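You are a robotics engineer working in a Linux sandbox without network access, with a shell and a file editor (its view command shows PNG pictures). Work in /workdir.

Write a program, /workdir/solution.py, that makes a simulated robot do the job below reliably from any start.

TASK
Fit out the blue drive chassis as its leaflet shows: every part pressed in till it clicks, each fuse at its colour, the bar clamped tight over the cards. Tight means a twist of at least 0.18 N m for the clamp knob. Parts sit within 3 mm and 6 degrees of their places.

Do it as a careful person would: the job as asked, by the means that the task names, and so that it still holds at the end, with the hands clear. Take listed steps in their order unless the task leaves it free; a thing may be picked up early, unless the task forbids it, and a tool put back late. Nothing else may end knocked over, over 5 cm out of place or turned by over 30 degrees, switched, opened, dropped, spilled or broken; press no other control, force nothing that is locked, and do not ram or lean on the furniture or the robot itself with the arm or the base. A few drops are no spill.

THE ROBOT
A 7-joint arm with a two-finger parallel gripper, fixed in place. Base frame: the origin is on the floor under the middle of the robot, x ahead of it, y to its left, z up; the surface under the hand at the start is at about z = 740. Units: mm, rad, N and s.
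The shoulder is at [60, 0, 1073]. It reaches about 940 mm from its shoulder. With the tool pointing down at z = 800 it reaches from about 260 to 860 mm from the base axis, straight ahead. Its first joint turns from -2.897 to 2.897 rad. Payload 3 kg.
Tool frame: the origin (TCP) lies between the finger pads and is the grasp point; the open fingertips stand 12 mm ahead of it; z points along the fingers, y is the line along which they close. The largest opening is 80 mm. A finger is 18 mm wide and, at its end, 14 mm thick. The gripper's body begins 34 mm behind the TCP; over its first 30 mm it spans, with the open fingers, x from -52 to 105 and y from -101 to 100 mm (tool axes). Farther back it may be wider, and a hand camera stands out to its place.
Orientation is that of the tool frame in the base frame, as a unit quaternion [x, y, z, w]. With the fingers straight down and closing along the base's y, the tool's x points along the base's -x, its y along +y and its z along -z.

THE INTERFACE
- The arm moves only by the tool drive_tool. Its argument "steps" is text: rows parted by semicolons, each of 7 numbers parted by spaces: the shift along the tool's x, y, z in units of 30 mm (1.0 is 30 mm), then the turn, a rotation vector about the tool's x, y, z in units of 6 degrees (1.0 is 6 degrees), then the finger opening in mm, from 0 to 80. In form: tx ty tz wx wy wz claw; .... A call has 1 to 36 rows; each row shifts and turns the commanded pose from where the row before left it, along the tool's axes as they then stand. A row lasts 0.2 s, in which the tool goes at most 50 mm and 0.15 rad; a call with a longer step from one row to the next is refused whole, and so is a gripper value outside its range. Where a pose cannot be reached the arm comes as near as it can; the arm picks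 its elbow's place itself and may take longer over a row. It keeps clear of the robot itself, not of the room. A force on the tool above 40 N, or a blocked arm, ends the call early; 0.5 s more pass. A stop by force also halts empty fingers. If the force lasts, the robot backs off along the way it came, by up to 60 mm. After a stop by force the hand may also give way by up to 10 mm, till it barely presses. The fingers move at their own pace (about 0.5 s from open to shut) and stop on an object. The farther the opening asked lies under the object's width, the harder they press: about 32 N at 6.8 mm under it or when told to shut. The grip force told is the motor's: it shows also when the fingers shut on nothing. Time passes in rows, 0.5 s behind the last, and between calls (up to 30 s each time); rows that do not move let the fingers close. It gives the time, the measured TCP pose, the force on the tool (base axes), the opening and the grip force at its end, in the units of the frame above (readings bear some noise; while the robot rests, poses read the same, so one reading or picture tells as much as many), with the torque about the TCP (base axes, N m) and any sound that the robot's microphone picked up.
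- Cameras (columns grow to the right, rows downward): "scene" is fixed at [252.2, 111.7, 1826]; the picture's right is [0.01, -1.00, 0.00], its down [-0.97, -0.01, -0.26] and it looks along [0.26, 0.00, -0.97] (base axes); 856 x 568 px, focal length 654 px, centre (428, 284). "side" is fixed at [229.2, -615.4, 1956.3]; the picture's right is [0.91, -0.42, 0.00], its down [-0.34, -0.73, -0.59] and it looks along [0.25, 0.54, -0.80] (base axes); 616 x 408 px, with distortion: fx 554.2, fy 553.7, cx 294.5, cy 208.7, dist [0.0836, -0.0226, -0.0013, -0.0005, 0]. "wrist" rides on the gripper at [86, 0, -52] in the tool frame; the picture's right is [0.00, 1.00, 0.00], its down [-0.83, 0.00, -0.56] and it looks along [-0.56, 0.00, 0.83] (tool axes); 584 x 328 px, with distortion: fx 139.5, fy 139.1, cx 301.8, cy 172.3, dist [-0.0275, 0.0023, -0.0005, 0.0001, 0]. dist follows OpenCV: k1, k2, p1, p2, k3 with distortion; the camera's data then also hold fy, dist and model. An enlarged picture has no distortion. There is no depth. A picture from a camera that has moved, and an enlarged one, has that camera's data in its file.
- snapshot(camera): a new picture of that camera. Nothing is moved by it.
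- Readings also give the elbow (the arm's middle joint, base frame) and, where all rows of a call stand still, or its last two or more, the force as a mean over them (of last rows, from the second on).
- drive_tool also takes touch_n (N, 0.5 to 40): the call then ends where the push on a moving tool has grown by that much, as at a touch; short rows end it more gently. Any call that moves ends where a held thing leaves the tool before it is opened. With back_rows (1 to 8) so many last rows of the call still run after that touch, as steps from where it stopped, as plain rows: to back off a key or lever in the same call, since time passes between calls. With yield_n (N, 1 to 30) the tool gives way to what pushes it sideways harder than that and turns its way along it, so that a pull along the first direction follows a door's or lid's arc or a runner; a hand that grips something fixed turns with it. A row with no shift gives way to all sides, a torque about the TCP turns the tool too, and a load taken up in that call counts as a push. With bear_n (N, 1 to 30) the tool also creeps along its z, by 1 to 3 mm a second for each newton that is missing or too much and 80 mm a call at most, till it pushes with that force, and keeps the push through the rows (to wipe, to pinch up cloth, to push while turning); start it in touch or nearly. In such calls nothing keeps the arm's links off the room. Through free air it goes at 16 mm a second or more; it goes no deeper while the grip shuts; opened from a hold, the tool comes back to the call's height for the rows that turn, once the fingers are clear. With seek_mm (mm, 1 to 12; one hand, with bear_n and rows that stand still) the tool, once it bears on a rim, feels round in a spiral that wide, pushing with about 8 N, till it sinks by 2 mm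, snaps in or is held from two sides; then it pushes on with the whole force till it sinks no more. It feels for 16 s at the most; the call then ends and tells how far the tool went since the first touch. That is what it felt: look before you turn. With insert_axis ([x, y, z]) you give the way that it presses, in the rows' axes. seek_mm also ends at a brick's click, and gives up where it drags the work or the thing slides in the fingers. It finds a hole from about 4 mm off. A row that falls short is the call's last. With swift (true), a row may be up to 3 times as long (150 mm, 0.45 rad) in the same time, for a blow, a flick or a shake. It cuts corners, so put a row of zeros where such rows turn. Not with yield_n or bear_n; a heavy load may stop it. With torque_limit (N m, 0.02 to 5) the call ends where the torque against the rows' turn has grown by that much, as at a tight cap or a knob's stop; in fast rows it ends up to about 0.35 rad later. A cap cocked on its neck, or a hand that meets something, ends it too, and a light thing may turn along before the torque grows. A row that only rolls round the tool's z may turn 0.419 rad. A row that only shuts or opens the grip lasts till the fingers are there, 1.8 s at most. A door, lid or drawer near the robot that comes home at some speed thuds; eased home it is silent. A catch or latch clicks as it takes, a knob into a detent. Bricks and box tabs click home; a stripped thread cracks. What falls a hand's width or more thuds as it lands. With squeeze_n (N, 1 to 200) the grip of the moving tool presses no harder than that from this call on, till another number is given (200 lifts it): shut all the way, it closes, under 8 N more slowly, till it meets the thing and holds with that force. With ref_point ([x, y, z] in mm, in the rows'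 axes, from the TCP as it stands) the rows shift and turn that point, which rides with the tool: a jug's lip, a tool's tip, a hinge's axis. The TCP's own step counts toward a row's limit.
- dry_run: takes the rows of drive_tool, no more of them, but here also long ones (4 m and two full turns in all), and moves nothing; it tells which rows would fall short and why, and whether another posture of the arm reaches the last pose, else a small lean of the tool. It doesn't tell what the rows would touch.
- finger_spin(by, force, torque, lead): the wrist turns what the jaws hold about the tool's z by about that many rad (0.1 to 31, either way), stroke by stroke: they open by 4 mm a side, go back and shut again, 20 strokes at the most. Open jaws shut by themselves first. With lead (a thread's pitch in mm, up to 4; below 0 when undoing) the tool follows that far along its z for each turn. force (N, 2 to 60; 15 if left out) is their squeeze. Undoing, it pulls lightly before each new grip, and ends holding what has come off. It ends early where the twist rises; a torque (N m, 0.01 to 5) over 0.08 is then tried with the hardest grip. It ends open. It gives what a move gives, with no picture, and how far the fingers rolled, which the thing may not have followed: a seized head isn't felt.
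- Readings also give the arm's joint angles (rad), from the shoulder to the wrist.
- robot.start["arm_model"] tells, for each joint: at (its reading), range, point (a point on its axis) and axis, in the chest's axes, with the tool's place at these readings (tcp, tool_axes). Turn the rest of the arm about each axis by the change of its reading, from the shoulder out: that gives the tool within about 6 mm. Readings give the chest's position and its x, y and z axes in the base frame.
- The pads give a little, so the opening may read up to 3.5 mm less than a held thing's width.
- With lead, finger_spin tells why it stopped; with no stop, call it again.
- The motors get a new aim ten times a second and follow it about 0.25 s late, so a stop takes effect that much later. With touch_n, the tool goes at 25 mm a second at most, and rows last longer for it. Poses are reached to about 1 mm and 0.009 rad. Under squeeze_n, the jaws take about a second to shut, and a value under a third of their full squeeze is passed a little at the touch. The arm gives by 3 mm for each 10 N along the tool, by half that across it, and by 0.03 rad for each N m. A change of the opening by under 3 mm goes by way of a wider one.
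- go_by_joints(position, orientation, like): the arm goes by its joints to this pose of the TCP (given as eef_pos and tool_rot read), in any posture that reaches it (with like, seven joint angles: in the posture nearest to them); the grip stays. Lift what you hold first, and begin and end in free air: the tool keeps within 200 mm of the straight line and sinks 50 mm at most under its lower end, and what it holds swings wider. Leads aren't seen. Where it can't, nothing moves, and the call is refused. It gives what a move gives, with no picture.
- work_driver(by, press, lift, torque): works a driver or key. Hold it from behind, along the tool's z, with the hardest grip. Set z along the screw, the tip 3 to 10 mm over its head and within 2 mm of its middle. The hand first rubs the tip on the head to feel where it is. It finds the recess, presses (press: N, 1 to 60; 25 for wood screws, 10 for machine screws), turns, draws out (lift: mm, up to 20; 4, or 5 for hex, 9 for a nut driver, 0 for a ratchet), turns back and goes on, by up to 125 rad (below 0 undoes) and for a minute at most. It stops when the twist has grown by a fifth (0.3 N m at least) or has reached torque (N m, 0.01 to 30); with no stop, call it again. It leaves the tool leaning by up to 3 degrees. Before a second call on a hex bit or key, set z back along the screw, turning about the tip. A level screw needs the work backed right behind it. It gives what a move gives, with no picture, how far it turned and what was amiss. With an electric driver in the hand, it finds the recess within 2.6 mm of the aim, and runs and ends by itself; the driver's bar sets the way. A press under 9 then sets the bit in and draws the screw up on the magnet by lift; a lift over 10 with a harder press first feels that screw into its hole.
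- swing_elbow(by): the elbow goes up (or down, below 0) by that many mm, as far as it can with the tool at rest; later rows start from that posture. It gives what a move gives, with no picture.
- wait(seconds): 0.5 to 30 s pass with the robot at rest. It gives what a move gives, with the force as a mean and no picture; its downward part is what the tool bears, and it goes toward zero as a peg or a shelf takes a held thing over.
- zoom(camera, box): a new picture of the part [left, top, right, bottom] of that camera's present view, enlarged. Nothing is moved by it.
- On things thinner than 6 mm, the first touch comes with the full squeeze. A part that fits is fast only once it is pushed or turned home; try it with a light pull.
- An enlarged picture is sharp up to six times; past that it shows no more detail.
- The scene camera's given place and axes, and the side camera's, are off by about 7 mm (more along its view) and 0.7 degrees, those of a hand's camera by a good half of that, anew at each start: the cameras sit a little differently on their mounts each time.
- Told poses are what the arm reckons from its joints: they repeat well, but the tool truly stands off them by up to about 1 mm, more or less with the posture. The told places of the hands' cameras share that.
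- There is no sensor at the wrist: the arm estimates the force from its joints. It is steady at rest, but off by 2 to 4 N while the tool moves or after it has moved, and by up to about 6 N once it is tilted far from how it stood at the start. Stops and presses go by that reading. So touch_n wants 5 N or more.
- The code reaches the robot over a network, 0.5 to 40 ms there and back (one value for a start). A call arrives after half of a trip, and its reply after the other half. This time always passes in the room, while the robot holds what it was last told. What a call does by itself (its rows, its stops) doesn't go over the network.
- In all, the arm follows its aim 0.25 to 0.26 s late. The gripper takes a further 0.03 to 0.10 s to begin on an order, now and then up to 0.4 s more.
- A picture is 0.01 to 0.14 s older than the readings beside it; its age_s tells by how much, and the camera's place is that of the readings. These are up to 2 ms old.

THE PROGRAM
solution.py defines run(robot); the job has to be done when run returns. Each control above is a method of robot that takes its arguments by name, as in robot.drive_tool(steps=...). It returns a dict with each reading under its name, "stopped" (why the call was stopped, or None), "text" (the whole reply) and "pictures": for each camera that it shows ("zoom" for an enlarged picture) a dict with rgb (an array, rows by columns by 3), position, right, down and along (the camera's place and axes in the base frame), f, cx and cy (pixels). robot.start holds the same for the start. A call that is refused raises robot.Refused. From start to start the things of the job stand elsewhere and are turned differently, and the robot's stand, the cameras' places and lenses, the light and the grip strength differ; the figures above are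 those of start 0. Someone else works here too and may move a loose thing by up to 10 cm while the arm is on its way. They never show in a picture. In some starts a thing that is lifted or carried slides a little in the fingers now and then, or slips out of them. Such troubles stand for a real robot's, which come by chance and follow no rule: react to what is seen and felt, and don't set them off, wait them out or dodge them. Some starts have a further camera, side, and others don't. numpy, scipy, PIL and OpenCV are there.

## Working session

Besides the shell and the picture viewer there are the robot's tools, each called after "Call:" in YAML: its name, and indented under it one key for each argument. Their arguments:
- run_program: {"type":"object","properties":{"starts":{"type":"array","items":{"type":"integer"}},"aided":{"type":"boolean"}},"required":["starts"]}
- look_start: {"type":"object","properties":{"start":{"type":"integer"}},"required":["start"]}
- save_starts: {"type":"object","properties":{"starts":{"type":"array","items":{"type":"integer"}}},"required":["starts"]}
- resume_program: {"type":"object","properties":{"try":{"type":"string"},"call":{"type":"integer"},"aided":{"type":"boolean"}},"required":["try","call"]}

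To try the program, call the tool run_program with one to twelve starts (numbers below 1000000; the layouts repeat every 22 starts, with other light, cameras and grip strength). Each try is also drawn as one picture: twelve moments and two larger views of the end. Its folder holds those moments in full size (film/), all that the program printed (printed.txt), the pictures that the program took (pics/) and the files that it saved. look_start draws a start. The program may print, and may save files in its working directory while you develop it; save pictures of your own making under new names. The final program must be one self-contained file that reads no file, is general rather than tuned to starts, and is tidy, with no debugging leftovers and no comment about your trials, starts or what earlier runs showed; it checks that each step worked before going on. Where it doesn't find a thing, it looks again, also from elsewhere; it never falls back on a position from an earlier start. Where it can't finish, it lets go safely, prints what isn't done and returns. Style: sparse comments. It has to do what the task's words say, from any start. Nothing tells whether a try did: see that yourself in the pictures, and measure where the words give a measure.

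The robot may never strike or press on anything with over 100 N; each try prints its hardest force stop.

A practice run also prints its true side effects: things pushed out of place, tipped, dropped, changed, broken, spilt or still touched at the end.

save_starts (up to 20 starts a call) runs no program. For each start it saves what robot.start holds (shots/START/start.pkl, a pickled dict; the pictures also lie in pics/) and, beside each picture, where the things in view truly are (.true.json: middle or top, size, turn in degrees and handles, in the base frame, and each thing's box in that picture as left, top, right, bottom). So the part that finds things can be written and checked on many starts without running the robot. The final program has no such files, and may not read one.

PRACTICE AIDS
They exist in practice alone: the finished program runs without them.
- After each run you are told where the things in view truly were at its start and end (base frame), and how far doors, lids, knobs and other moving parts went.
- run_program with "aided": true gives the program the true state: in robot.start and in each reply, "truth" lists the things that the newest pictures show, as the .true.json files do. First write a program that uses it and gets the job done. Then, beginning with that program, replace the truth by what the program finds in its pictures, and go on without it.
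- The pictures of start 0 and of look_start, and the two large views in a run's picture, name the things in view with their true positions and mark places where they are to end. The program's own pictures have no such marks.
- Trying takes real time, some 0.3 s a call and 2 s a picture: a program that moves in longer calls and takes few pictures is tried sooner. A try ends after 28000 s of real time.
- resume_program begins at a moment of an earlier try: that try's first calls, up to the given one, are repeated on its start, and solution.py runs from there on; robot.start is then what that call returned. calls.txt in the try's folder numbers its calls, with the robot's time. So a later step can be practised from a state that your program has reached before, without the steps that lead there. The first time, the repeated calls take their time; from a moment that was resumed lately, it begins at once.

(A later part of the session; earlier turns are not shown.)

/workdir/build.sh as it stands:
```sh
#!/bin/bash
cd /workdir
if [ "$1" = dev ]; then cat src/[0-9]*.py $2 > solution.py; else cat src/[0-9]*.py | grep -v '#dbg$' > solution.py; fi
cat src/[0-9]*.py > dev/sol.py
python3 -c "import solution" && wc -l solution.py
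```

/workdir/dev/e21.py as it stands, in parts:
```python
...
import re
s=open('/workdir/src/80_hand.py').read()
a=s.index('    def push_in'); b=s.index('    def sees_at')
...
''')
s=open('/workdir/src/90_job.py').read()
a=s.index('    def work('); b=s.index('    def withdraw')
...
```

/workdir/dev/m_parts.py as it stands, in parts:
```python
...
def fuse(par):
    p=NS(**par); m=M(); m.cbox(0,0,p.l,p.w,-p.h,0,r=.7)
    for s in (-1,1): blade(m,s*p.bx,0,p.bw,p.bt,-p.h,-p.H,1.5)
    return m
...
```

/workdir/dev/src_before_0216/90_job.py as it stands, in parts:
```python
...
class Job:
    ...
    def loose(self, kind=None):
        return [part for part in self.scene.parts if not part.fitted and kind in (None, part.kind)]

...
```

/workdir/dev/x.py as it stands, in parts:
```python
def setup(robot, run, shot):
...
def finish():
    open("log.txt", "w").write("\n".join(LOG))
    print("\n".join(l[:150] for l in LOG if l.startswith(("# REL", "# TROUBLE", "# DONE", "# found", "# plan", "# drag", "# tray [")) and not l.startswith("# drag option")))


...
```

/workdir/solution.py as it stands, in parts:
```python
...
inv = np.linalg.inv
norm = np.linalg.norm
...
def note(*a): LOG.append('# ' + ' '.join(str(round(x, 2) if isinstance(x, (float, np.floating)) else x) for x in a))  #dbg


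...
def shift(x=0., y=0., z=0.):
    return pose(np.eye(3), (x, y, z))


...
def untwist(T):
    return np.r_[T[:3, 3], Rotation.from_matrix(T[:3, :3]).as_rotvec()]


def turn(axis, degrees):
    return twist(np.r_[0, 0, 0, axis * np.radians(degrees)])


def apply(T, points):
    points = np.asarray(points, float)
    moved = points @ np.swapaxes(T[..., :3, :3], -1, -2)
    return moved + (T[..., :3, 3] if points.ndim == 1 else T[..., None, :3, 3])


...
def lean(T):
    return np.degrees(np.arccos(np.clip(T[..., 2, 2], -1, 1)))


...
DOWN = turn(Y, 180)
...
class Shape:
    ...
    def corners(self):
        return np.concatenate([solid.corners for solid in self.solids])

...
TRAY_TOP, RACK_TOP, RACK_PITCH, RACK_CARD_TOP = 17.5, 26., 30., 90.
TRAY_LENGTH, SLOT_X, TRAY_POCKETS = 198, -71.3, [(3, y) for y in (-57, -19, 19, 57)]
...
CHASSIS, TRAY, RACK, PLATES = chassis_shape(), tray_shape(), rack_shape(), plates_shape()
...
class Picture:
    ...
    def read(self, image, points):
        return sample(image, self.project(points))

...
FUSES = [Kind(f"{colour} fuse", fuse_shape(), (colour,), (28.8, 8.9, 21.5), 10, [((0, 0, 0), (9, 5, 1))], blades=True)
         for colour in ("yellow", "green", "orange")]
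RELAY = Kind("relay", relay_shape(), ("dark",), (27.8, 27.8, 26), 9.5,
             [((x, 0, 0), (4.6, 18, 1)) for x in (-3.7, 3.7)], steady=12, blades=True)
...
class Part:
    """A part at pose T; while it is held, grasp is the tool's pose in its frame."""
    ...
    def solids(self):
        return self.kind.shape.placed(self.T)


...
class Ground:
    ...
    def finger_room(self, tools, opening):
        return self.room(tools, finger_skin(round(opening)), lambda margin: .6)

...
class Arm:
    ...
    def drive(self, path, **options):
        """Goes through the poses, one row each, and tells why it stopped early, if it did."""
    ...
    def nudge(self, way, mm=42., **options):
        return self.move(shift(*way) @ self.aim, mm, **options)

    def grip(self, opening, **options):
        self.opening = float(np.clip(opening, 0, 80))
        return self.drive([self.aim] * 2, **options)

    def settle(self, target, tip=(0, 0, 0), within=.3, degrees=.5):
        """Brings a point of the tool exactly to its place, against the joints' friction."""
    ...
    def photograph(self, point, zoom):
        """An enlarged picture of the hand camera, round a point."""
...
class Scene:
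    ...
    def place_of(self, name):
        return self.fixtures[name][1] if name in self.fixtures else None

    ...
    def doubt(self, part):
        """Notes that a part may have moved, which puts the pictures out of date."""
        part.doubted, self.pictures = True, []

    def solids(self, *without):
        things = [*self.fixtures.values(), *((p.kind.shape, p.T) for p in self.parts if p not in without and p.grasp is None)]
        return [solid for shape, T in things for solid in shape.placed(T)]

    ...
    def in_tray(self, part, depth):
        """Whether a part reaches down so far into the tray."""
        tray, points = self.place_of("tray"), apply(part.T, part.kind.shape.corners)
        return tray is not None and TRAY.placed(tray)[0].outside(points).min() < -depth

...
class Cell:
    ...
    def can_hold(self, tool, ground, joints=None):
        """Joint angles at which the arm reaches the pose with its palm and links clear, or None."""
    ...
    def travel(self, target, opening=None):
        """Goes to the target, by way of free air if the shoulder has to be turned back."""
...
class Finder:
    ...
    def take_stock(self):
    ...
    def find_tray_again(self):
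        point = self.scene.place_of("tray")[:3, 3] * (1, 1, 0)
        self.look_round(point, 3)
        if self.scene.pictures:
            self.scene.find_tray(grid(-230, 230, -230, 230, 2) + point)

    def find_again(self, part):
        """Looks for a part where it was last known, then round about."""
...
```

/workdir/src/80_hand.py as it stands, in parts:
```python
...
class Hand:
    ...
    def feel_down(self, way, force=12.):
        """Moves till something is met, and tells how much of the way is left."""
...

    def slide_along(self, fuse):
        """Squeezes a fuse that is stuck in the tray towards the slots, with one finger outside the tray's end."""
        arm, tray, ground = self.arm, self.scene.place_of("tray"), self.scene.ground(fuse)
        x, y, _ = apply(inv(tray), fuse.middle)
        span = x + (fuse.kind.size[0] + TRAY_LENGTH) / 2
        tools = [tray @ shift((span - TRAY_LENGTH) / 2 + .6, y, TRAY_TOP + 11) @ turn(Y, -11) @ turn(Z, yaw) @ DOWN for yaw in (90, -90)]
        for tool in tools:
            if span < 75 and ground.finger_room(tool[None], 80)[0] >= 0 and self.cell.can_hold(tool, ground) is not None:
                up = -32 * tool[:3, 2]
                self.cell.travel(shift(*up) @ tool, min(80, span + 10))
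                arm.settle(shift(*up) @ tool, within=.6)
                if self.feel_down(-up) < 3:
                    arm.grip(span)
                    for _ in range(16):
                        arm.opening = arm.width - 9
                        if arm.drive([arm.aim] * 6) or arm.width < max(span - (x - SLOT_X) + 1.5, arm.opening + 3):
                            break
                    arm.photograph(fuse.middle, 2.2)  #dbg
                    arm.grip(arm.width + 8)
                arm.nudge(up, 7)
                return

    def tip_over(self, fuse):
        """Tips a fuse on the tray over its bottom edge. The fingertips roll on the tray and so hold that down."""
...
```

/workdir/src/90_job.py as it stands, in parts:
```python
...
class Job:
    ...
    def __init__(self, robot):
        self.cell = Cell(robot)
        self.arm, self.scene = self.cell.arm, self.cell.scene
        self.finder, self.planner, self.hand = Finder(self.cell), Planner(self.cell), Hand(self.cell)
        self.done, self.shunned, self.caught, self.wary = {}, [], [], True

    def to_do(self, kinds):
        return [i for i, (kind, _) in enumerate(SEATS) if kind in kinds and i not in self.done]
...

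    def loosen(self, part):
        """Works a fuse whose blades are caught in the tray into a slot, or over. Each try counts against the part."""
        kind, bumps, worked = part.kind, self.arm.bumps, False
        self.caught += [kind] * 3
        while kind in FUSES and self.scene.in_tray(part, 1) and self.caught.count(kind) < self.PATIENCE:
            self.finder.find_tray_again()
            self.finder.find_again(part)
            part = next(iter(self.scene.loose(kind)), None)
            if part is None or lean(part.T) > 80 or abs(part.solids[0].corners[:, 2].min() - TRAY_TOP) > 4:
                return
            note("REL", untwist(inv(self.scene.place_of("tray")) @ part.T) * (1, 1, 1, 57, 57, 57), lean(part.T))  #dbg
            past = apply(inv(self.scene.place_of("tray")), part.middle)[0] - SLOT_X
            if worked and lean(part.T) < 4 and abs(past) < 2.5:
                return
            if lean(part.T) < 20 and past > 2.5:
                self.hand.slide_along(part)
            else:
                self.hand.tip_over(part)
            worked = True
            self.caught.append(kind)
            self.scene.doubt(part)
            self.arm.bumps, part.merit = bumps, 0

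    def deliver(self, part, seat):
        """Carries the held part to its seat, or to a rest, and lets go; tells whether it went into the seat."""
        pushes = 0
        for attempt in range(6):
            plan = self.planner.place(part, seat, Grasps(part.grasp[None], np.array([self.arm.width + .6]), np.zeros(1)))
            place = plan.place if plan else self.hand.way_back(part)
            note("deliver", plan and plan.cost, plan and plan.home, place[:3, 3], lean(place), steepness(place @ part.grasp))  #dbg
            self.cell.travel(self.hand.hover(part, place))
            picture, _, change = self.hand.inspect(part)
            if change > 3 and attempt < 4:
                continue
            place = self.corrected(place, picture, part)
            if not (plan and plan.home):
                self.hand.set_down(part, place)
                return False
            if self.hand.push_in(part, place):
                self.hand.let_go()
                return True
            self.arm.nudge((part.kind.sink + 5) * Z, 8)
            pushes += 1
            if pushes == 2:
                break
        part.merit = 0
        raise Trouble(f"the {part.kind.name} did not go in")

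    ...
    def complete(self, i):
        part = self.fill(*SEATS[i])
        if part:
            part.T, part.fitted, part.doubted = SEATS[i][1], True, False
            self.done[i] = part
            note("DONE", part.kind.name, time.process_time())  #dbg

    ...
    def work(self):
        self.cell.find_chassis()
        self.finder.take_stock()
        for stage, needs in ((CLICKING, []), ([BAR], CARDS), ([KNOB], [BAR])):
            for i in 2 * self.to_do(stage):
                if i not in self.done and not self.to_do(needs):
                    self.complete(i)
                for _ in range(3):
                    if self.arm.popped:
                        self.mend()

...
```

```bash
cd /workdir && cat src/60_cell.py; cat src/65_finder.py
```

```text
# ---------------------------------------------------------------- getting about and looking

class Cell:
    """The arm in its surroundings: safe ways and good views."""

    def __init__(self, robot):
        self.arm = Arm(robot)
        self.scene = Scene()
        self.load = None

    def can_hold(self, tool, ground, joints=None):
        """Joint angles at which the arm reaches the pose with its palm and links clear, or None."""
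        joints = self.arm.linkage.solve(self.arm.frame @ tool, joints) if ground.clears_palm(tool) else None
        if joints is not None:
            back = inv(self.arm.frame)
            if all(ground.misses_ball(apply(back, centre), radius) for centre, radius in self.arm.linkage.balls(joints)):
                return joints
        return None

    def can_follow(self, path, ground):
        joints = self.arm.joints
        for tool in path:
            solved = self.can_hold(tool, ground, joints)
            if solved is None and norm((tool - self.arm.aim)[:3, 3]) > 60:
                return False
            joints = joints if solved is None else solved
        return True

    def routes(self, target, ground, width):
        """Clear ways to the target, the lowest and straightest first: the rows up, and the rest."""
        arm, start = self.arm, self.arm.aim
        load = None if self.load is None else apply(inv(self.load.grasp), self.load.kind.skin)
        lowest, yaw = min(start[2, 3], target[2, 3]), arm.linkage.yaw_between(arm.joints, arm.frame @ start, arm.frame @ target)
        for detour, level in product((None, -40, -160), np.arange(lowest, max(lowest + 1, 360), 20)):
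            first, last = (shift(z=max(0, level - T[2, 3])) @ T for T in (start, target))
            corners = [first, *(shift(min(0, detour - T[0, 3])) @ T for T in (first, last) if detour), last]
            legs = list(zip(corners, corners[1:], (0, yaw, 0) if detour else (yaw,)))
            swept = [T for a, b, about in legs for T in between(a, b, 20, 8, about)]
            if ground.hand_room(np.array([first] + swept), width, load).min() >= 12:
                cross = [T for a, b, about in legs for T in between(a, b, about=about)]
                sink = [last] + between(last, target, 30) if level > target[2, 3] + 1 else []
                yield between(start, first) if level > start[2, 3] + 1 else [], cross + sink

    def travel(self, target, opening=None):
        """Goes to the target, by way of free air if the shoulder has to be turned back."""
        self.cross(target, opening)
        if abs(self.arm.joints[2]) > 1.3:
            note("mirrored")  #dbg
            self.cross(shift(-140, 0, 290) @ turn(Z, bearing(target)[1]) @ DOWN)
            self.arm.turn_shoulder()
            self.cross(target)

    def cross(self, target, opening=None):
        """Rises, crosses clear of everything and comes down to the target."""
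        arm, ground = self.arm, self.scene.ground()
        opening = arm.opening if opening is None else opening
        fallback = None
        for rise, rest in islice(self.routes(target, ground, opening if self.load is None else arm.width), 0, None, 4):
            if self.can_follow((rise + rest)[::-2][::-1], ground):
                break
            fallback = fallback or (rise, rest)
        else:
            if fallback is None or self.can_hold(target, ground) is None:
                raise Trouble("there was no free way to a place")
            rise, rest = fallback
            note("fallback route")  #dbg
        if opening != arm.opening:
            self.follow(rise)
            rise, arm.opening = [], opening
        self.follow(rise + rise[-1:] + rest + [target] * 2)
        if 4 < arm.miss(target) < 20:
            arm.aim = arm.tool
            self.follow(between(arm.aim, target) + [target] * 2)
        if arm.miss(target) > 8:
            arm.aim = arm.tool
            raise Trouble("the arm fell short of a place")
        arm.raise_elbow()

    def follow(self, path):
        stopped = self.arm.drive(path)
        self.check_load()
        if stopped:
            raise Trouble(f"the arm was {stopped}")
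        self.arm.resync()

    def holds(self):
        return self.load is not None and self.arm.width > min(self.load.kind.size) - 4

    def check_load(self):
        if self.load is not None and not self.holds():
            raise Trouble(f"the {self.load.kind.name} slipped out of the fingers")

    def camera_pose(self, eye, rotation):
        tool = rotation.copy()
        tool[:3, 3] = eye - tool[:3, :3] @ self.arm.mount[:3, 3]
        return tool

    def viewpoints(self, point, distance, earlier, yaws):
        """Tool poses from which the hand camera sees the point, the best first."""
        ground, options = self.scene.ground(), []
        here, (_, yaw_now) = self.arm.aim[:3, 3], bearing(self.arm.aim)
        backs = np.array([(x, y, np.sin(elevation)) for elevation, count in ((1.54, 1), (1.26, 8), (1, 12), (.77, 12))
                          for x, y in ring(0, 0, np.cos(elevation), count)])
        for back, share in zip(backs, self.scene.in_sight(point + distance * backs, point)):
            novelty = min([.6] + [norm(swing(back, unit(eye - point))) for eye in earlier])
            cost = -150 * share - 230 * novelty - 29 * np.arcsin(back[2])
            for yaw in yaws:
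                upright = turn(Z, yaw) @ DOWN
                tilt = swing(upright[:3, :3] @ (-.31, 0, .95), -back)
                tilt *= max(0, 1 - .36 / norm(tilt))
                tool = self.camera_pose(point + distance * back, spin(tilt) @ upright)
                options.append((cost + 60 * norm(tilt) + .1 * abs(yaw - yaw_now) + .03 * norm(tool[:3, 3] - here), tool))
        for _, tool in sorted(options, key=lambda option: option[0]):
            if ground.hand_room(tool[None], 80)[0] >= 12 and self.can_hold(tool, ground) is not None:
                yield tool

    def look(self, point, distance=230, zoom=4, earlier=(), yaws=range(-90, 151, 30)):
        """A picture of the point, from another side than the earlier eyes."""
        for _, tool in zip(range(4), self.viewpoints(point, distance, earlier, yaws)):
            with suppress(Trouble):
                self.travel(tool, 80)
                self.scene.pictures.append(self.arm.photograph(point, zoom))
                return self.scene.pictures[-1]
        return None

    def views(self, point, count=3, distance=230, zoom=4):
        """Close pictures of a point from several sides; takes those that are missing."""
        tried = []
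        while len(tried) <= count:
            found = self.scene.views(point, count, 95 * zoom / distance)
            picture = len(found) < count and self.look(point, distance, zoom, tried + [p.eye for p in found])
            if not picture:
                break
            tried.append(picture.eye)
        return self.scene.views(point, count)

    def find_chassis(self):
        """Finds the chassis and calibrates the hand camera on it."""
        arm = self.arm
        level = grid(-200, 1100, -1100, 1100, 6, 755)
        pictures = [Picture(data) for data in arm.robot.start["pictures"].values()]
        _, rough = max((spot_chassis(p, level, range(-90, 91, 5)) for p in pictures), key=lambda match: match[0])
        arm.set_frame(rough @ shift(z=-15), arm.lens)
        views = [((-190, 0, 330), 0, 0 * X, 2.5), ((-70, -200, 250), 90, 0 * X, 4), ((-140, -80, 230), 0, 25 * X, 4),
                 ((-210, 0, 210), 0, -25 * Y, 4), ((-140, 80, 230), 0, -25 * X, 4), ((-100, 160, 250), -70, 0 * X, 4)]
        pictures, pads = [], apply(inv(arm.mount), 9 * X)
        for eye, yaw, tilt, zoom in views:
            try:
                self.travel(self.camera_pose(eye, spin(np.radians(tilt)) @ turn(Z, yaw) @ DOWN), 80)
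            except Trouble:
                continue
            picture = arm.photograph((-20, eye[1] / 6, 20), zoom)
            found = np.eye(4)
            if not pictures:
                score, found = spot_chassis(picture, grid(-250, 250, -300, 300, 2.5, 15), range(-12, 13))
                note("chassis", score, untwist(found))  #dbg
                found = found @ shift(z=-15)
            found = slide_onto(CHASSIS, found, picture, 12)
            found, _ = fit(CHASSIS, found, [picture], (5, 5, 5, .01, .01, .03), (4, 3, 2, 1.5))
            note("view", untwist(found) * (1, 1, 1, 57, 57, 57), support(CHASSIS, found, picture).mean())  #dbg
            picture.T = inv(found) @ picture.T
            pictures.append(picture)
            arm.set_frame(*calibrate(pictures, arm.frame, arm.lens, pads))
        if len(pictures) < 4 or agreement(CHASSIS, [np.eye(4)] * len(pictures), pictures) < .3:
            raise Trouble("the chassis was not found")
        arm.grip(20)
        aside = finger_offset(arm.photograph(arm.tool[:3, 3], 2.6), arm.width)
        arm.set_frame(*calibrate(pictures, arm.frame, arm.lens @ shift(-aside), pads, pinned=True))
        note("frame", untwist(arm.frame) * (1, 1, 1, 57.3, 57.3, 57.3), "lens", untwist(arm.lens) * (1, 1, 1, 57, 57, 57), "aside", aside)  #dbg
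        self.scene.pictures = pictures


# ---------------------------------------------------------------- keeping track of the parts

class Finder:
    """Keeps the scene's list of parts true."""
    SURVEY = ((-240, 310), (-240, 90), (-240, -130), (-240, -350), (-60, -390), (110, -360),
              (80, -170), (-60, -170), (-60, 180), (-50, 360), (90, 250))
    SURE, LIKELY, OWN_SIDE = .62, .4, -410

    def __init__(self, cell):
        self.cell, self.scene = cell, cell.scene

    def survey(self):
        for x, y in self.SURVEY:
            self.cell.look(np.array([x, y, 0.]), 390, 2.4, yaws=[0])
        return list(self.scene.pictures)

    def take_stock(self):
        scene = self.scene
        overview = self.survey()
        scene.find_fixtures()
        self.find_cards()
        scene.clutter = clutter_map(overview, scene.solids(), scene.clutter)
        if self.find_bar():
            scene.fixtures["rests"] = (RESTS, scene.parts[-1].T)
        self.search(SMALL_PARTS)
        scene.clutter = clutter_map(overview, scene.solids(), scene.clutter)

    def missing(self, kind):
        return sum(wanted is kind for wanted, _ in SEATS) - sum(part.kind is kind for part in self.scene.parts)

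    def add(self, part):
        note("found", part.kind.name, part.middle, "up", part.T[2, :3], "yaw", heading(part.T[:3, 0]), "merit", part.merit)  #dbg
        self.scene.parts.append(part)
        return part

    def find_cards(self):
        """Finds the cards, which lean a little in their slots, and the rack by them."""
        rack, foot = self.scene.spot_rack(), shift(z=-76)
        slots = [shift(0, k * RACK_PITCH, RACK_CARD_TOP) for k in range(-2, 3)]
        views = self.cell.views(apply(rack, 60 * Z), 3, 280, 3)
        cards = [Part(AXIS_CARD, rack @ slot) for slot in slots]
        for reach in (7, 2):
            for i, slot in enumerate(slots):
                others = RACK.placed(rack) + [solid for card in cards if card is not cards[i] for solid in card.solids]
                top = apply(rack @ slot, -5 * Z)[None]
                kind = max(CARDS, key=lambda kind: sum(p.read(p.mask(kind.colours[0]), top)[0] for p in views))
                guesses = [slide_onto(kind.shape, rack @ slot @ foot @ turn(X, angle) @ inv(foot), picture, reach, others)
                           for angle in (-2.2, 2.2) for picture in views]
                tries = [refine(kind, T, views, others, (1.5, 1.5, .7, .02, .01, .03), (2, 1.2, .8)) for T in guesses]
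                cards[i] = max(tries + [cards[i]], key=lambda card: card.merit)
            off = np.median([untwist(inv(rack @ slot @ foot) @ card.T @ foot) for card, slot in zip(cards, slots)], 0)
            rack = rack @ twist(off * (1, 1, 0, 0, 0, 1))
        self.scene.fixtures["rack"] = (RACK, rack)
        self.accept(cards, .2)

    def find_bar(self):
        scene, area = self.scene, grid(-420, 280, -520, 440, 2)
        for level in (20, 8):
            T = spot_flat(BAR.shape, level, scene.pictures, area, range(0, 180, 2))
            T, _ = fit(BAR.shape, T, scene.pictures, (5, 5, 6, .03, .04, .03), (4, 3, 2, 1.5), scene.solids())
            if self.confirm(Part(BAR, T)):
                return True
        return False

    def confirm(self, guess):
        """Adds a part that stands about where it was thought to."""
        views = self.cell.views(guess.middle, 3, *((270, 2.6) if guess.kind is BAR else ()))
        part = views and refine(guess.kind, guess.T, views, self.scene.around(guess.middle))
        note("confirm", guess.kind.name, guess.middle, part and part.merit)  #dbg
        return part and part.merit > (self.SURE if part.kind in SMALL_PARTS else self.LIKELY) and self.add(part)

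    def examine(self, point, kinds):
        """The part that best explains close pictures of a point."""
        scene, best = self.scene, None
        for count in (3, 5):
            views = self.cell.views(point, count)
            if not views:
                break
            tries = [locate(kind, point, views, scene.around(point), scene.floors(kind, point)) for kind in kinds]
            tries += [(refine(best.kind, best.T, views, scene.around(point)), 0)] if best else []
            for part, _ in tries:
                part.merit -= .08 * np.clip(scene.overlap(part) - 2, 0, 6)
            best, lead = max(tries, key=lambda found: found[0].merit)
            note("examine", point, [(p.kind.name, round(p.merit, 2), round(l, 2)) for p, l in tries], [v.number for v in views])  #dbg
            if best.merit < .2 or best.merit > self.SURE and lead > .03:
                break
            point = best.middle
        return best

    def search(self, kinds, near=None):
        """Examines the spots of the right colours until no part of these kinds is missing."""
        for colour in dict.fromkeys(kind.colours[0] for kind in kinds):
            rivals = [kind for kind in SMALL_PARTS + CARDS if kind.colours[0] == colour]
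            wanted, reserve = [kind for kind in kinds if kind in rivals], []
            spots = self.scene.candidates(colour, near)[:sum(map(self.missing, rivals)) + 5]
            note("spots", colour, [p.round().astype(int).tolist() for p in spots])  #dbg
            for point in spots:
                if any(map(self.missing, wanted)) and self.is_new(point):
                    part = self.examine(point, rivals)
                    if part and part.merit > self.SURE:
                        self.accept([part])
                    elif part and part.merit > self.LIKELY and part.middle[1] > self.OWN_SIDE:
                        reserve.append(part)
                    else:
                        self.scene.blanks.append(point)
            self.accept(sorted(reserve, key=lambda part: -part.merit))

    def is_new(self, point):
        return all(part.solids[0].outside(point) > 2 for part in self.scene.parts)

    def accept(self, parts, least=0.):
        for part in parts:
            if part and part.merit > least and self.missing(part.kind) and self.is_new(part.middle):
                self.add(part)

    def refresh(self, kind, seat):
        """Looks again at the parts in doubt, in the seat for lost ones, and all over if none of the kind is at hand."""
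        scene = self.scene
        if scene.tray_doubted:
            self.find_tray_again()
        for part in scene.loose():
            if part.doubted:
                self.find_again(part)
        lost = [other for other in SMALL_PARTS if self.missing(other)]
        if lost and kind in CLICKING:
            self.accept([self.examine(apply(seat, kind.middle), lost)], self.LIKELY)
        if not scene.loose(kind):
            scene.pictures = []
            overview = self.survey()
            self.find(kind)
            scene.clutter = clutter_map(overview, scene.solids(), scene.clutter)

    def look_round(self, point, count):
        eyes = []
        for _ in range(count):
            picture = self.cell.look(point * (1, 1, 0), 340, 1.9, eyes)
            eyes += [picture.eye] if picture else []

    def find_tray_again(self):
        point = self.scene.place_of("tray")[:3, 3] * (1, 1, 0)
        self.look_round(point, 3)
        if self.scene.pictures:
            self.scene.find_tray(grid(-230, 230, -230, 230, 2) + point)

    def find_again(self, part):
        """Looks for a part where it was last known, then round about."""
        kind, point = part.kind, part.middle
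        self.scene.parts.remove(part)
        missing = self.missing(kind)
        if (part.merit or kind is BAR) and self.confirm(part):
            return
        found = kind is not BAR and self.examine(point, [kind])
        self.accept([found], self.SURE)
        if self.missing(kind) == missing:
            self.look_round(point, 4)
            self.find(kind, point)
            self.accept([found], self.LIKELY)

    def find(self, kind, near=None):
        if kind is BAR:
            self.find_bar()
        else:
            self.search([kind], near)
```

```bash
cd /workdir && grep -l "REL" runs/*/log.txt; for r in runs/047_start83 runs/03*_start61 runs/0*_start17; do echo $r; grep -E "^# (REL|TROUBLE|tray \[)" $r/log.txt | cut -c1-150; done; cat src/55_scene.py
```

```text
runs/043_start73/log.txt
runs/045_start73/log.txt
runs/047_start83/log.txt
runs/047_start95/log.txt
runs/048_start95/log.txt
runs/049_start95/log.txt
runs/047_start83
# tray [ -26.2  -264.91   -0.11   -0.01    0.02    0.01] 0.79
# tray [-0.24 -0.82 -0.05  0.11  0.03  0.01] 0.78
# tray [ -26.07 -267.38   -0.22    0.04    0.01    0.15] 0.9
# REL [ -95.9    44.7    40.27   -0.03   -0.51 -179.02] 0.28
# tray [ -25.29 -267.8    -0.32   -0.01    0.03   -0.24] 0.87
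# REL [ -78.74   44.44   43.16  -53.39    0.06 -170.28] 34.84
# tray [ -22.44 -268.47   -0.22   -0.03    0.05   -0.49] 0.88
# TROUBLE the orange fuse did not come free
# TROUBLE the orange fuse did not sit in the fingers as expected
# tray [ 0.16  0.22 -0.3   0.03 -0.02  0.  ] 0.62
runs/030_start61
runs/031_start61
# TROUBLE the orange fuse did not come free
# TROUBLE the orange fuse did not come free
# TROUBLE the orange fuse did not come free
# TROUBLE the orange fuse did not come free
runs/032_start61
runs/033_start61
runs/034_start61
# TROUBLE the orange fuse slipped out of the fingers
runs/035_start61
# tray [ -27.42 -262.74   -0.19    0.01   -0.05   -0.33] 0.83
# tray [ -20.52 -262.98   -0.15    0.09   -0.03   -0.79] 0.82
# tray [ -18.17 -262.92   -0.13    0.1    -0.04   -0.99] 0.83
# tray [ -17.58 -262.67   -0.2     0.13   -0.02   -1.01] 0.83
runs/036_start61
# tray [ -26.5  -263.19   -0.21    0.07   -0.02   -0.37] 0.83
# tray [ -26.44 -263.55   -0.18    0.08   -0.04   -1.01] 0.82
# tray [ -24.19 -263.44   -0.12    0.09   -0.06   -1.  ] 0.83
# TROUBLE the orange fuse did not sit in the fingers as expected
# tray [0.25 0.05 0.05 0.01 0.01 0.05] 0.63
runs/013_start17
# ---------------------------------------------------------------- what is known of the table

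def over_chassis(point):
    return CHASSIS.solids[2].outside(point * (1, 1, 0) + 6 * Z) < -2


class Scene:
    """Fixtures, parts and clutter. Until they have been seen, generous bounds stand for them."""

    def __init__(self):
        self.fixtures = {"chassis": (CHASSIS, np.eye(4)), "wall": (WALL, np.eye(4)),
                         "leaflet": (LEAFLET, shift(100)), "other leaflet": (LEAFLET, shift(100, -690))}
        self.parts, self.pictures, self.blanks = [], [], []
        self.clutter = np.full(Ground.SIZE, 95, np.float32)
        self.grounds, self.tray_doubted = {}, False

    def place_of(self, name):
        return self.fixtures[name][1] if name in self.fixtures else None

    def loose(self, kind=None):
        return [part for part in self.parts if not part.fitted and kind in (None, part.kind)]

    def doubt(self, part):
        """Notes that a part may have moved, which puts the pictures out of date."""
        part.doubted, self.pictures = True, []

    def solids(self, *without):
        things = [*self.fixtures.values(), *((p.kind.shape, p.T) for p in self.parts if p not in without and p.grasp is None)]
        return [solid for shape, T in things for solid in shape.placed(T)]

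    def around(self, point, *without, radius=170):
        """The solids that may hide something at the point."""
        return [solid for solid in self.solids(*without) if solid.outside(point) < radius]

    def ground(self, *without):
        solids = self.solids(*without)
        key = (sum(solid.corners.sum() for solid in solids), len(solids), self.clutter.sum())
        if key not in self.grounds:
            self.grounds = dict([*self.grounds.items()][-2:] + [(key, Ground(solids, self.clutter))])
        return self.grounds[key]

    def floors(self, kind, point):
        """The levels at which a part near the point may rest."""
        if over_chassis(point):
            highest = self.ground().under(point + grid(-12, 13, -12, 13, 6)).max()
            return list(np.arange(BOARD_TOP, max(highest, SOCKET_TOP) + 1, 5.3))
        floors = [0]
        for name, level in (("tray", TRAY_TOP), ("rack", RACK_TOP)):
            if name in self.fixtures:
                shape, T = self.fixtures[name]
                if shape.placed(T)[0].outside(point * (1, 1, 0) + 3 * Z) < 8:
                    floors += [level, max(level - (4 if kind is KNOB else kind.sink), 0)]
        return floors

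    def in_tray(self, part, depth):
        """Whether a part reaches down so far into the tray."""
        tray, points = self.place_of("tray"), apply(part.T, part.kind.shape.corners)
        return tray is not None and TRAY.placed(tray)[0].outside(points).min() < -depth

    def overlap(self, part):
        """How deep a part's body would reach into something else."""
        points = apply(part.T, part.kind.shape.solids[0].skin(5))
        return -min([points[:, 2].min()] + [solid.outside(points).min() for solid in self.around(part.middle, part, radius=40)])

    def in_sight(self, eyes, point):
        """For each eye, the share of a small disc round the point that it sees."""
        solids = self.around(point, *(part for part in self.parts if norm(part.middle - point) < 15))
        spots = point + np.column_stack([ring(0, 0, 8, 6), np.full(6, 3)])
        return np.mean([first_hit(solids, spot, np.reshape(eyes, (-1, 3)) - spot) > 1 for spot in spots], 0)

    def views(self, point, most, least_scale=0.):
        """The closest pictures that show a point from different sides."""
        pictures = [p for p in self.pictures if p.scale(point) >= least_scale and p.shows(point, 20)]
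        pictures.sort(key=lambda p: -p.scale(point))
        chosen = []
        for picture, share in zip(pictures, self.in_sight([p.eye for p in pictures], point)):
            apart = all(norm(swing(unit(picture.eye - point), unit(other.eye - point))) > .22 for other in chosen)
            if apart and share > .3 and first_hit(picture.hand, picture.eye, (point - picture.eye)[None])[0] > 1:
                chosen.append(picture)
        return chosen[:most]

    def settle_on(self, name, shape, guesses, least):
        """Places a fixture near the best of the guesses, if the pictures bear that out."""
        pictures, walls = self.pictures, CHASSIS.solids
        T = max(guesses, key=lambda T: agreement(shape, [T] * len(pictures), pictures, walls))
        T, poses = fit(shape, T, pictures, (4, 4, .5, .003, .003, .03), (4, 3, 2, 1.5, 1), walls)
        note(name, untwist(T) * (1, 1, 1, 57, 57, 57), agreement(shape, poses, pictures, walls))  #dbg
        if agreement(shape, poses, pictures, walls) > least:
            self.fixtures[name] = (shape, T)

    def find_fixtures(self):
        pictures, walls = self.pictures, CHASSIS.solids
        for name, shape, x, ys in (("leaflet", LEAFLET, 125, (-30, 30)), ("other leaflet", LEAFLET, 125, (-750, -690)),
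                                   ("plates", PLATES, 0, (-540, -500))):
            seeing = [p for p in pictures if len(visible_edges(shape, shift(x, ys[1]), p, walls)[0]) > 60]
            guesses = [slide_onto(shape, shift(x, y), p, 35, walls) for p in seeing for y in ys]
            self.settle_on(name, shape, guesses + [shift(x, ys[1])], .45)
        self.find_tray(grid(-260, 240, -520, 420, 2))

    def find_tray(self, area):
        self.settle_on("tray", TRAY, [spot_flat(TRAY, TRAY_TOP, self.pictures, area, range(0, 360, 3))], .4)
        self.tray_doubted = False

    def best_fit(self, shape, guesses, picture, held, spread=(1, 1, .6, .002, .002, .003), reaches=(2, 1.2, .8, .6)):
        """How well a close picture, taken with a part in the hand, shows a fixture near one of the guesses, and where."""
        others = held.kind.shape.placed(picture.tool @ inv(held.grasp))
        others += [solid for part in self.parts if part is not held for solid in part.solids]
        tries = [fit(shape, guess, [picture], spread, reaches, others)[0] for guess in guesses]
        return max(((agreement(shape, [T], [picture], others), T) for T in tries), key=lambda match: match[0])

    def sight_fixture(self, name, picture, held):
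        shape, T = self.fixtures[name]
        guesses = [T @ shift(x, y) for x, y in product((0,) if shape is CHASSIS else (0, -3, 3), repeat=2)]
        return self.best_fit(shape, guesses, picture, held)

    def tray_came_up(self, picture, held, height):
        """Whether the tray shows better hanging from a part that was lifted out of it than lying on the table."""
        foot = shift(*held.middle * (1, 1, 0) + TRAY_TOP * Z)
        guesses = [shift(z=height) @ foot @ spin(np.radians((a, b, 0))) @ inv(foot) @ self.place_of("tray")
                   for a, b in product(range(-9, 10, 3), repeat=2)]
        hanging, _ = self.best_fit(TRAY, guesses, picture, held, (2, 2, 3, .03, .03, .01), (4, 2.5, 1.5, .8))
        note("tray", hanging, self.sight_fixture("tray", picture, held)[0])  #dbg
        return hanging > max(.36, self.sight_fixture("tray", picture, held)[0])

    def spot_rack(self):
        """The rack's rough place, by its row of card handles."""
        pictures, area = self.pictures, grid(-400, 290, -520, 440, 2)
        depths = [depth_image(picture, self.solids()) for picture in pictures]
        handles = hull(pictures, [p.mask("red", "blue") for p in pictures], depths, area + 82 * Z)[0] ** 3

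        def template(yaw, step):
            x, y, _ = np.moveaxis(grid(-90, 91, -90, 91, step) @ turn(Z, yaw)[:3, :3], -1, 0)
            return (abs(x) < 20) * (abs(y) < 70) * (abs((y + 15) % RACK_PITCH - 15) < 6) - .3 * (abs(x) < 32) * (abs(y) < 80)

        return best_match(handles.astype(np.float32), template, area, range(-90, 90, 2))[1]

    def candidates(self, colour, near=None, radius=150):
        """Points at which a part of this colour may lie, the likeliest first."""
        area = grid(-420, 280, -520, 440, 3) if near is None else grid(-radius, radius, -radius, radius, 3) + near * (1, 1, 0)
        solids = self.solids()
        depths = [depth_image(picture, solids) for picture in self.pictures]
        found = blobs(colour, self.pictures, depths, area.astype(np.float32), range(4, 40 if near is None else 61, 7))
        leaflet = LEAFLET.placed(self.place_of("leaflet"))[0]

        def unlikely(point):
            return leaflet.outside(point) < 7 or any(norm(point - blank) < 15 for blank in self.blanks)

        found.sort(key=lambda blob: -blob[0] * (.3 if unlikely(blob[1]) else 1))
        return [point for _, point in found if min(solid.outside(point) for solid in solids) > -1]

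grep: runs/030_start61/log.txt: No such file or directory
grep: runs/032_start61/log.txt: No such file or directory
```

```bash
cd /workdir && grep -n "def tip_over" runs/03*_start*/solution.py | cut -c1-80; ls runs/037_start73; grep -E "^# (REL|TROUBLE|tray|found green|confirm green|plan green)" runs/037_start73/log.txt | cut -c1-150 | head -40
```

```text
runs/035_start61/solution.py:2176:    def tip_over(self, fuse):
runs/036_start61/solution.py:2176:    def tip_over(self, fuse):
runs/037_start68/solution.py:2176:    def tip_over(self, fuse):
runs/037_start73/solution.py:2176:    def tip_over(self, fuse):
runs/037_start84/solution.py:2176:    def tip_over(self, fuse):
runs/037_start85/solution.py:2176:    def tip_over(self, fuse):
runs/039_start73/solution.py:2176:    def tip_over(self, fuse):
calls.txt
film
film.png
log.txt
pics
printed.txt
solution.py
state.pkl
# tray [ -26.72 -264.45    0.12    0.1     0.05    0.05] 0.81
# found green fuse [ -68.25 -311.21   29.83] up [-0.01  0.01  1.  ] yaw 172.5 merit 0.88
# tray 0.22 0.83
# TROUBLE the yellow fuse slipped out of the fingers
# TROUBLE the fingers did not get hold of the yellow fuse
# TROUBLE the fingers did not get hold of the yellow fuse
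# TROUBLE the yellow fuse did not sit in the fingers as expected
# tray [ 0.87 -0.25  0.43  0.01  0.03 -0.07] 0.73
# tray 0.34 0.83
# plan green fuse [ -68.25 -311.21   29.83] cost 0.09 home True tilt 4.37 opening 20.9 [-0.61  0.   -3.78]
# tray 0.85 0.09
# confirm green fuse [ -69.13 -311.84   30.33] 0.91
# found green fuse [ -67.85 -310.49   29.61] up [0.02 0.01 1.  ] yaw 172.83 merit 0.91
# tray [ -25.7  -264.53    0.33   -0.06    0.02   -0.23] 0.89
# found green fuse [ -60.68 -310.81   28.86] up [0.   0.01 1.  ] yaw 172.81 merit 0.91
# tray [ -19.48 -264.08    0.48    0.05    0.07    0.82] 0.92
# found green fuse [ -57.59 -309.85   29.24] up [-0. -0.  1.] yaw 171.73 merit 0.92
# tray [ -16.15 -263.53    0.5     0.13    0.18    0.44] 0.94
# found green fuse [ -50.32 -309.41   29.26] up [-0. -0.  1.] yaw 170.66 merit 0.91
# tray [  -8.01 -263.89    0.51    0.14    0.22   -0.75] 0.94
# found green fuse [ -38.54 -308.91   28.68] up [0.   0.01 1.  ] yaw 170.65 merit 0.93
# tray [   4.23 -264.03    0.5     0.16    0.14   -1.72] 0.93
# TROUBLE the green fuse did not come free
```

```bash
cd /workdir && cat dev/edit.py && python3 - <<'EOF'
import sys; sys.path.insert(0,'dev')
from edit import sub
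s=open('src/80_hand.py').read()
a=s.index('    def slide_along(self, fuse):'); b=s.index('    def tip_over(self, fuse):')
s=s[:a]+'''    def slide_along(self, fuse):
        """Squeezes a fuse that is stuck in the tray towards the slots, with one finger outside the tray's end."""
        arm, tray, ground = self.arm, self.scene.place_of("tray"), self.scene.ground(fuse)
        x, y, _ = apply(inv(tray), fuse.middle)
        span = x + (fuse.kind.size[0] + TRAY_LENGTH) / 2
        line = tray @ shift((span - TRAY_LENGTH) / 2 + 2, y + 4 * np.sign(y), TRAY_TOP + 9.5) @ turn(Y, -9)
        for tool in (line @ turn(Z, yaw) @ DOWN for yaw in (90, -90)):
            if span < 75 and ground.finger_room(tool[None], 80)[0] >= 0 and self.cell.can_hold(tool, ground) is not None:
                up, widths = -32 * tool[:3, 2], []
                self.cell.travel(shift(*up) @ tool, min(80, span + 12))
                arm.settle(shift(*up) @ tool, within=.6)
                if self.feel_down(-up) < 3:
                    arm.grip(0)
                    while len(widths) < 12 and arm.width > span - (x - SLOT_X) + 1.5 and not arm.drive([arm.aim] * 8):
                        widths.append(arm.width)
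                        if len(widths) > 4 and widths[-5] - widths[-1] < .4:
                            break
                    arm.photograph(fuse.middle, 2.2)  #dbg
                    arm.grip(arm.width + 8)
                arm.nudge(up, 7)
                return

'''+s[b:]
open('src/80_hand.py','w').write(s)
s=open('src/90_job.py').read()
a=s.index('    def loosen(self, part):'); b=s.index('    def deliver(self, part, seat):')
s=s[:a]+'''    def loosen(self, part):
        """Works a fuse whose blades are caught in the tray into a slot, or over. Gives it up if it does not yield."""
        kind, bumps, spots = part.kind, self.arm.bumps, []
        self.caught += [kind] * 3
        while kind in FUSES and self.scene.in_tray(part, 1) and self.caught.count(kind) < self.PATIENCE:
            self.finder.find_tray_again()
            self.finder.find_again(part)
            part, tray = next(iter(self.scene.loose(kind)), None), self.scene.place_of("tray")
            if part is None or lean(part.T) > 80 or abs(part.solids[0].corners[:, 2].min() - TRAY_TOP) > 4:
                return
            note("REL", untwist(inv(tray) @ part.T) * (1, 1, 1, 57, 57, 57), lean(part.T))  #dbg
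            spots.append(apply(inv(tray), part.T[:3, 3]))
            past = apply(inv(tray), part.middle)[0] - SLOT_X
            if len(spots) > 1 and lean(part.T) < 4 and abs(past) < 2.5:
                return
            if len(spots) > 2 and norm(spots[-1] - spots[-3]) < 1.5 or norm((tray - self.tray_home)[:2, 3]) > 28:
                self.caught += [kind] * self.PATIENCE
                return
            if lean(part.T) < 20 and past > 2.5:
                self.hand.slide_along(part)
            else:
                self.hand.tip_over(part)
            self.caught.append(kind)
            self.scene.doubt(part)
            self.arm.bumps, part.merit = bumps, 0

'''+s[b:]
s=s.replace('''        self.done, self.shunned, self.caught, self.wary = {}, [], [], True
''','''        self.done, self.shunned, self.caught, self.wary = {}, [], [], True
        self.tray_home = None
''').replace('''        self.finder.take_stock()
''','''        self.finder.take_stock()
        self.tray_home = self.scene.place_of("tray")
''')
open('src/90_job.py','w').write(s)
EOF
cat > dev/x1.py <<'EOF'


def run(robot):
    job, arm, sc = setup(robot, '037_start73', 7)
    sc.fixtures['tray'] = (TRAY, shift(-25.7, -264.4, .3) @ turn(Z, -.24))
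    job.tray_home = sc.place_of('tray')
    sc.parts = [p for i, p in job.done.items() if i < 6]
    job.done = {i: p for i, p in job.done.items() if i < 6}
    part = Part(FUSES[1], shift(-67.9, -310.4, 29.6 + 10.75) @ turn(Z, 172.6), .9)
    sc.parts.append(part)
    sc.parts.append(Part(FUSES[2], shift(-68.19, -169.65, 6.25) @ turn(Z, 121) @ turn(X, 90) @ shift(z=10.75), .9))
    sc.parts.append(Part(RELAY, shift(-129, -381, 22.5 + 13) @ turn(Z, 31), .9))
    sc.clutter[:] = np.where(sc.clutter > 50, sc.clutter, 0)
    try:
        job.loosen(part)
        job.complete(6)
    except Exception: traceback.print_exc()
    finish()
EOF
cat dev/x_end.py dev/x1.py > dev/x.py && ./build.sh dev dev/x.py; head -3 runs/045_start73/log.txt | cut -c1-100; ls runs/045_start73/pics | head -3; awk '/^def setup/{c++} c>=1' runs/045_start73/solution.py | head -30; sed -n 452,466p runs/037_start73/calls.txt; grep -n -B3 -A3 "59[0-3]\.[0-9] s" runs/045_start73/calls.txt | head -20
```

```text
def sub(f,a,b,n=1):
    f='/workdir/src/'+f; s=open(f).read(); assert s.count(a)>=1,(f,a); assert n!=1 or s.count(a)==1,(f,a,s.count(a)); open(f,'w').write(s.replace(a,b))
2688 solution.py
594.7 [-133.81 -266.87  206.81] tilt [-0.1   0.06] yaw 150.0 err [0.97 0.43 0.11] F [-0.3, -1.8, 0.9
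596.5 [ -79.26 -374.69  170.  ] tilt [0.04 0.14] yaw 150.0 err [ 0.47  0.23 -0.35] F [-0.2, -0.9, 1.
598.1 [ -16.78 -266.61  170.31] tilt [0.04 0.14] yaw 150.0 err [ 0.82  0.68 -0.04] F [-2.2, -0.9, 1.
460_zoom.json
460_zoom.png
462_zoom.json
def setup(robot):
    st = pickle.load(open('/workdir/runs/037_start73/state.pkl', 'rb'))
    now = robot.start
    robot.start = pickle.load(open('/workdir/shots/73/start.pkl', 'rb'))
    job = Job(robot); arm, sc = job.arm, job.scene
    arm.reading = now; arm.aim = arm.tool; arm.opening = arm.width
    arm.mount = st['mount']
    arm.set_frame(st['frame'], st['lens'])
    S = {'chassis':CHASSIS,'wall':WALL,'leaflet':LEAFLET,'other leaflet':LEAFLET,'tray':TRAY,'rack':RACK,'rests':RESTS,'plates':PLATES}
    K = {k.name: k for k in CLICKING + [BAR, KNOB]}
    sc.clutter = cv2.resize(st['clutter'], Ground.SIZE[::-1], interpolation=cv2.INTER_NEAREST)
    sc.fixtures = {k: (S[k], T) for k, T in st['fix'].items()}
    sc.fixtures['tray'] = (TRAY, shift(-25.7, -264.53, .3) @ turn(Z, -.23))
    sc.parts = [Part(K[n], T, m) for n, T, m in st['parts'] if n != 'green fuse']
    for i, (k, T) in enumerate(SEATS[:6]):
        for p in sc.parts:
            if norm((p.T - T)[:3, 3]) < 2: p.fitted = True; job.done[i] = p
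    part = Part(FUSES[1], shift(-67.85, -310.49, 29.61 + 10.75) @ turn(Z, -7.17), .9)
    sc.parts.append(part)
    return job, arm, sc, part


def tell(arm, *a):
    print(*a, "tool", arm.tool[:3, 3], np.degrees(bearing(arm.tool)[0][:2]), "err", (arm.tool - arm.aim)[:3, 3], "F", arm.force, "T", arm.reading["ft_torque"], "w", arm.width, arm.reading["gripper_force"], arm.reading["stopped"])


def again(job, part):
    arm, sc = job.arm, job.scene
    arm.grip(min(80, max(arm.width + 8, 17)))
    arm.nudge(35 * Z, 7)
452 648.2 s drive_tool
453 650.1 s drive_tool
454 651.7 s drive_tool
455 652.8 s drive_tool
456 653.9 s drive_tool
457 653.9 s zoom
458 655.0 s drive_tool
459 656.8 s drive_tool
460 658.8 s drive_tool
461 658.8 s zoom
462 660.6 s drive_tool
463 660.6 s zoom
464 662.6 s drive_tool
465 662.6 s zoom
466 666.5 s drive_tool
408-408 586.0 s drive_tool
409-409 586.9 s drive_tool
410-410 587.0 s zoom
411:411 590.4 s drive_tool
412:412 591.3 s drive_tool
413:413 592.9 s drive_tool
414-414 594.7 s drive_tool
415-415 594.7 s zoom
416-416 596.5 s drive_tool
```

```bash
cd /workdir && sed -i "s/setup(robot, '037_start73', 7)/setup(robot, '037_start73', 73)/" dev/x1.py && cat dev/x_end.py dev/x1.py > dev/x.py && ./build.sh dev dev/x.py
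```

```text
2688 solution.py
```

Call:
resume_program:
  try: "037_start73"
  call: 413

```text
start 73: the program ran to its end; ended at 682 s after 64 calls; force stops 0; side effects: none; picture: runs/050_start73/film.png
truly, at the start (base frame, mm): retaining bar middle [556.0, 42.0, 756.0], turned -95.0 degrees; main card middle [616.0, 337.0, 788.0], turned -87.0 degrees; axis card middle [613.0, 394.0, 788.0], turned -87.0 degrees; axis card middle [619.0, 274.0, 788.0], turned -87.0 degrees; axis card middle [615.0, 364.0, 788.0], turned -87.0 degrees; axis card middle [618.0, 304.0, 788.0], turned -87.0 degrees; yellow fuse middle [610.0, -190.0, 763.0], turned -90.0 degrees; green fuse middle [640.0, -236.0, 764.0], turned -98.0 degrees; orange fuse middle [641.0, -99.0, 744.0], turned 31.0 degrees; relay middle [843.0, -237.0, 758.0], turned 164.0 degrees; relay middle [580.0, -306.0, 758.0], turned 31.0 degrees; terminal block middle [455.0, 32.0, 754.0], turned -88.0 degrees; terminal block middle [537.0, -119.0, 754.0], turned 145.0 degrees; terminal block middle [495.0, -139.0, 754.0], turned 149.0 degrees; terminal block middle [465.0, -27.0, 754.0], turned 177.0 degrees; clamp knob middle [783.0, 307.0, 748.0], turned 73.0 degrees
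truly, at the end (base frame, mm): retaining bar middle [556.0, 42.0, 756.0], turned -95.0 degrees; main card middle [751.0, 140.0, 797.0], turned -90.0 degrees; axis card middle [751.0, 105.0, 797.0], turned -90.0 degrees; axis card middle [750.0, 9.0, 798.0], turned -90.0 degrees; axis card middle [750.0, 73.0, 797.0], turned -90.0 degrees; axis card middle [750.0, 41.0, 798.0], turned -90.0 degrees; yellow fuse middle [652.0, 200.0, 769.0], turned -90.0 degrees; green fuse middle [670.0, -227.0, 763.0], turned -92.0 degrees; orange fuse middle [646.0, -91.0, 745.0], turned -81.0 degrees; relay middle [843.0, -237.0, 758.0], turned 164.0 degrees; relay middle [580.0, -306.0, 758.0], turned 31.0 degrees; terminal block middle [455.0, 32.0, 754.0], turned -88.0 degrees; terminal block middle [537.0, -119.0, 754.0], turned 145.0 degrees; terminal block middle [495.0, -139.0, 754.0], turned 149.0 degrees; terminal block middle [465.0, -27.0, 754.0], turned 177.0 degrees; clamp knob middle [783.0, 307.0, 748.0], turned 73.0 degrees
# tray [ -25.75 -264.62    0.4    -0.01   -0.02   -0.22] 0.79
# found green fuse [ -68.05 -310.28   29.43] up [-0.01  0.    1.  ] yaw 172.53 merit 0.92
# REL [-42.22 -45.78  39.79  -0.88   0.31 171.85] 0.64
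# tray [   6.71 -250.82    0.3     0.06    0.07    5.86] 0.84
# found terminal block [-213.51 -214.46   19.21] up [ 0.   -0.01  1.  ] yaw 58.78 merit 1.15
# found terminal block [-170.74 -194.53   19.35] up [-0.   -0.02  1.  ] yaw 54.98 merit 1.16
# found green fuse [ -38.69 -302.02   29.73] up [ 0.   -0.02  1.  ] yaw -2.55 merit 0.88
# REL [-50.46 -46.05  40.17  -0.96  -0.12  -8.4 ] 0.91
```

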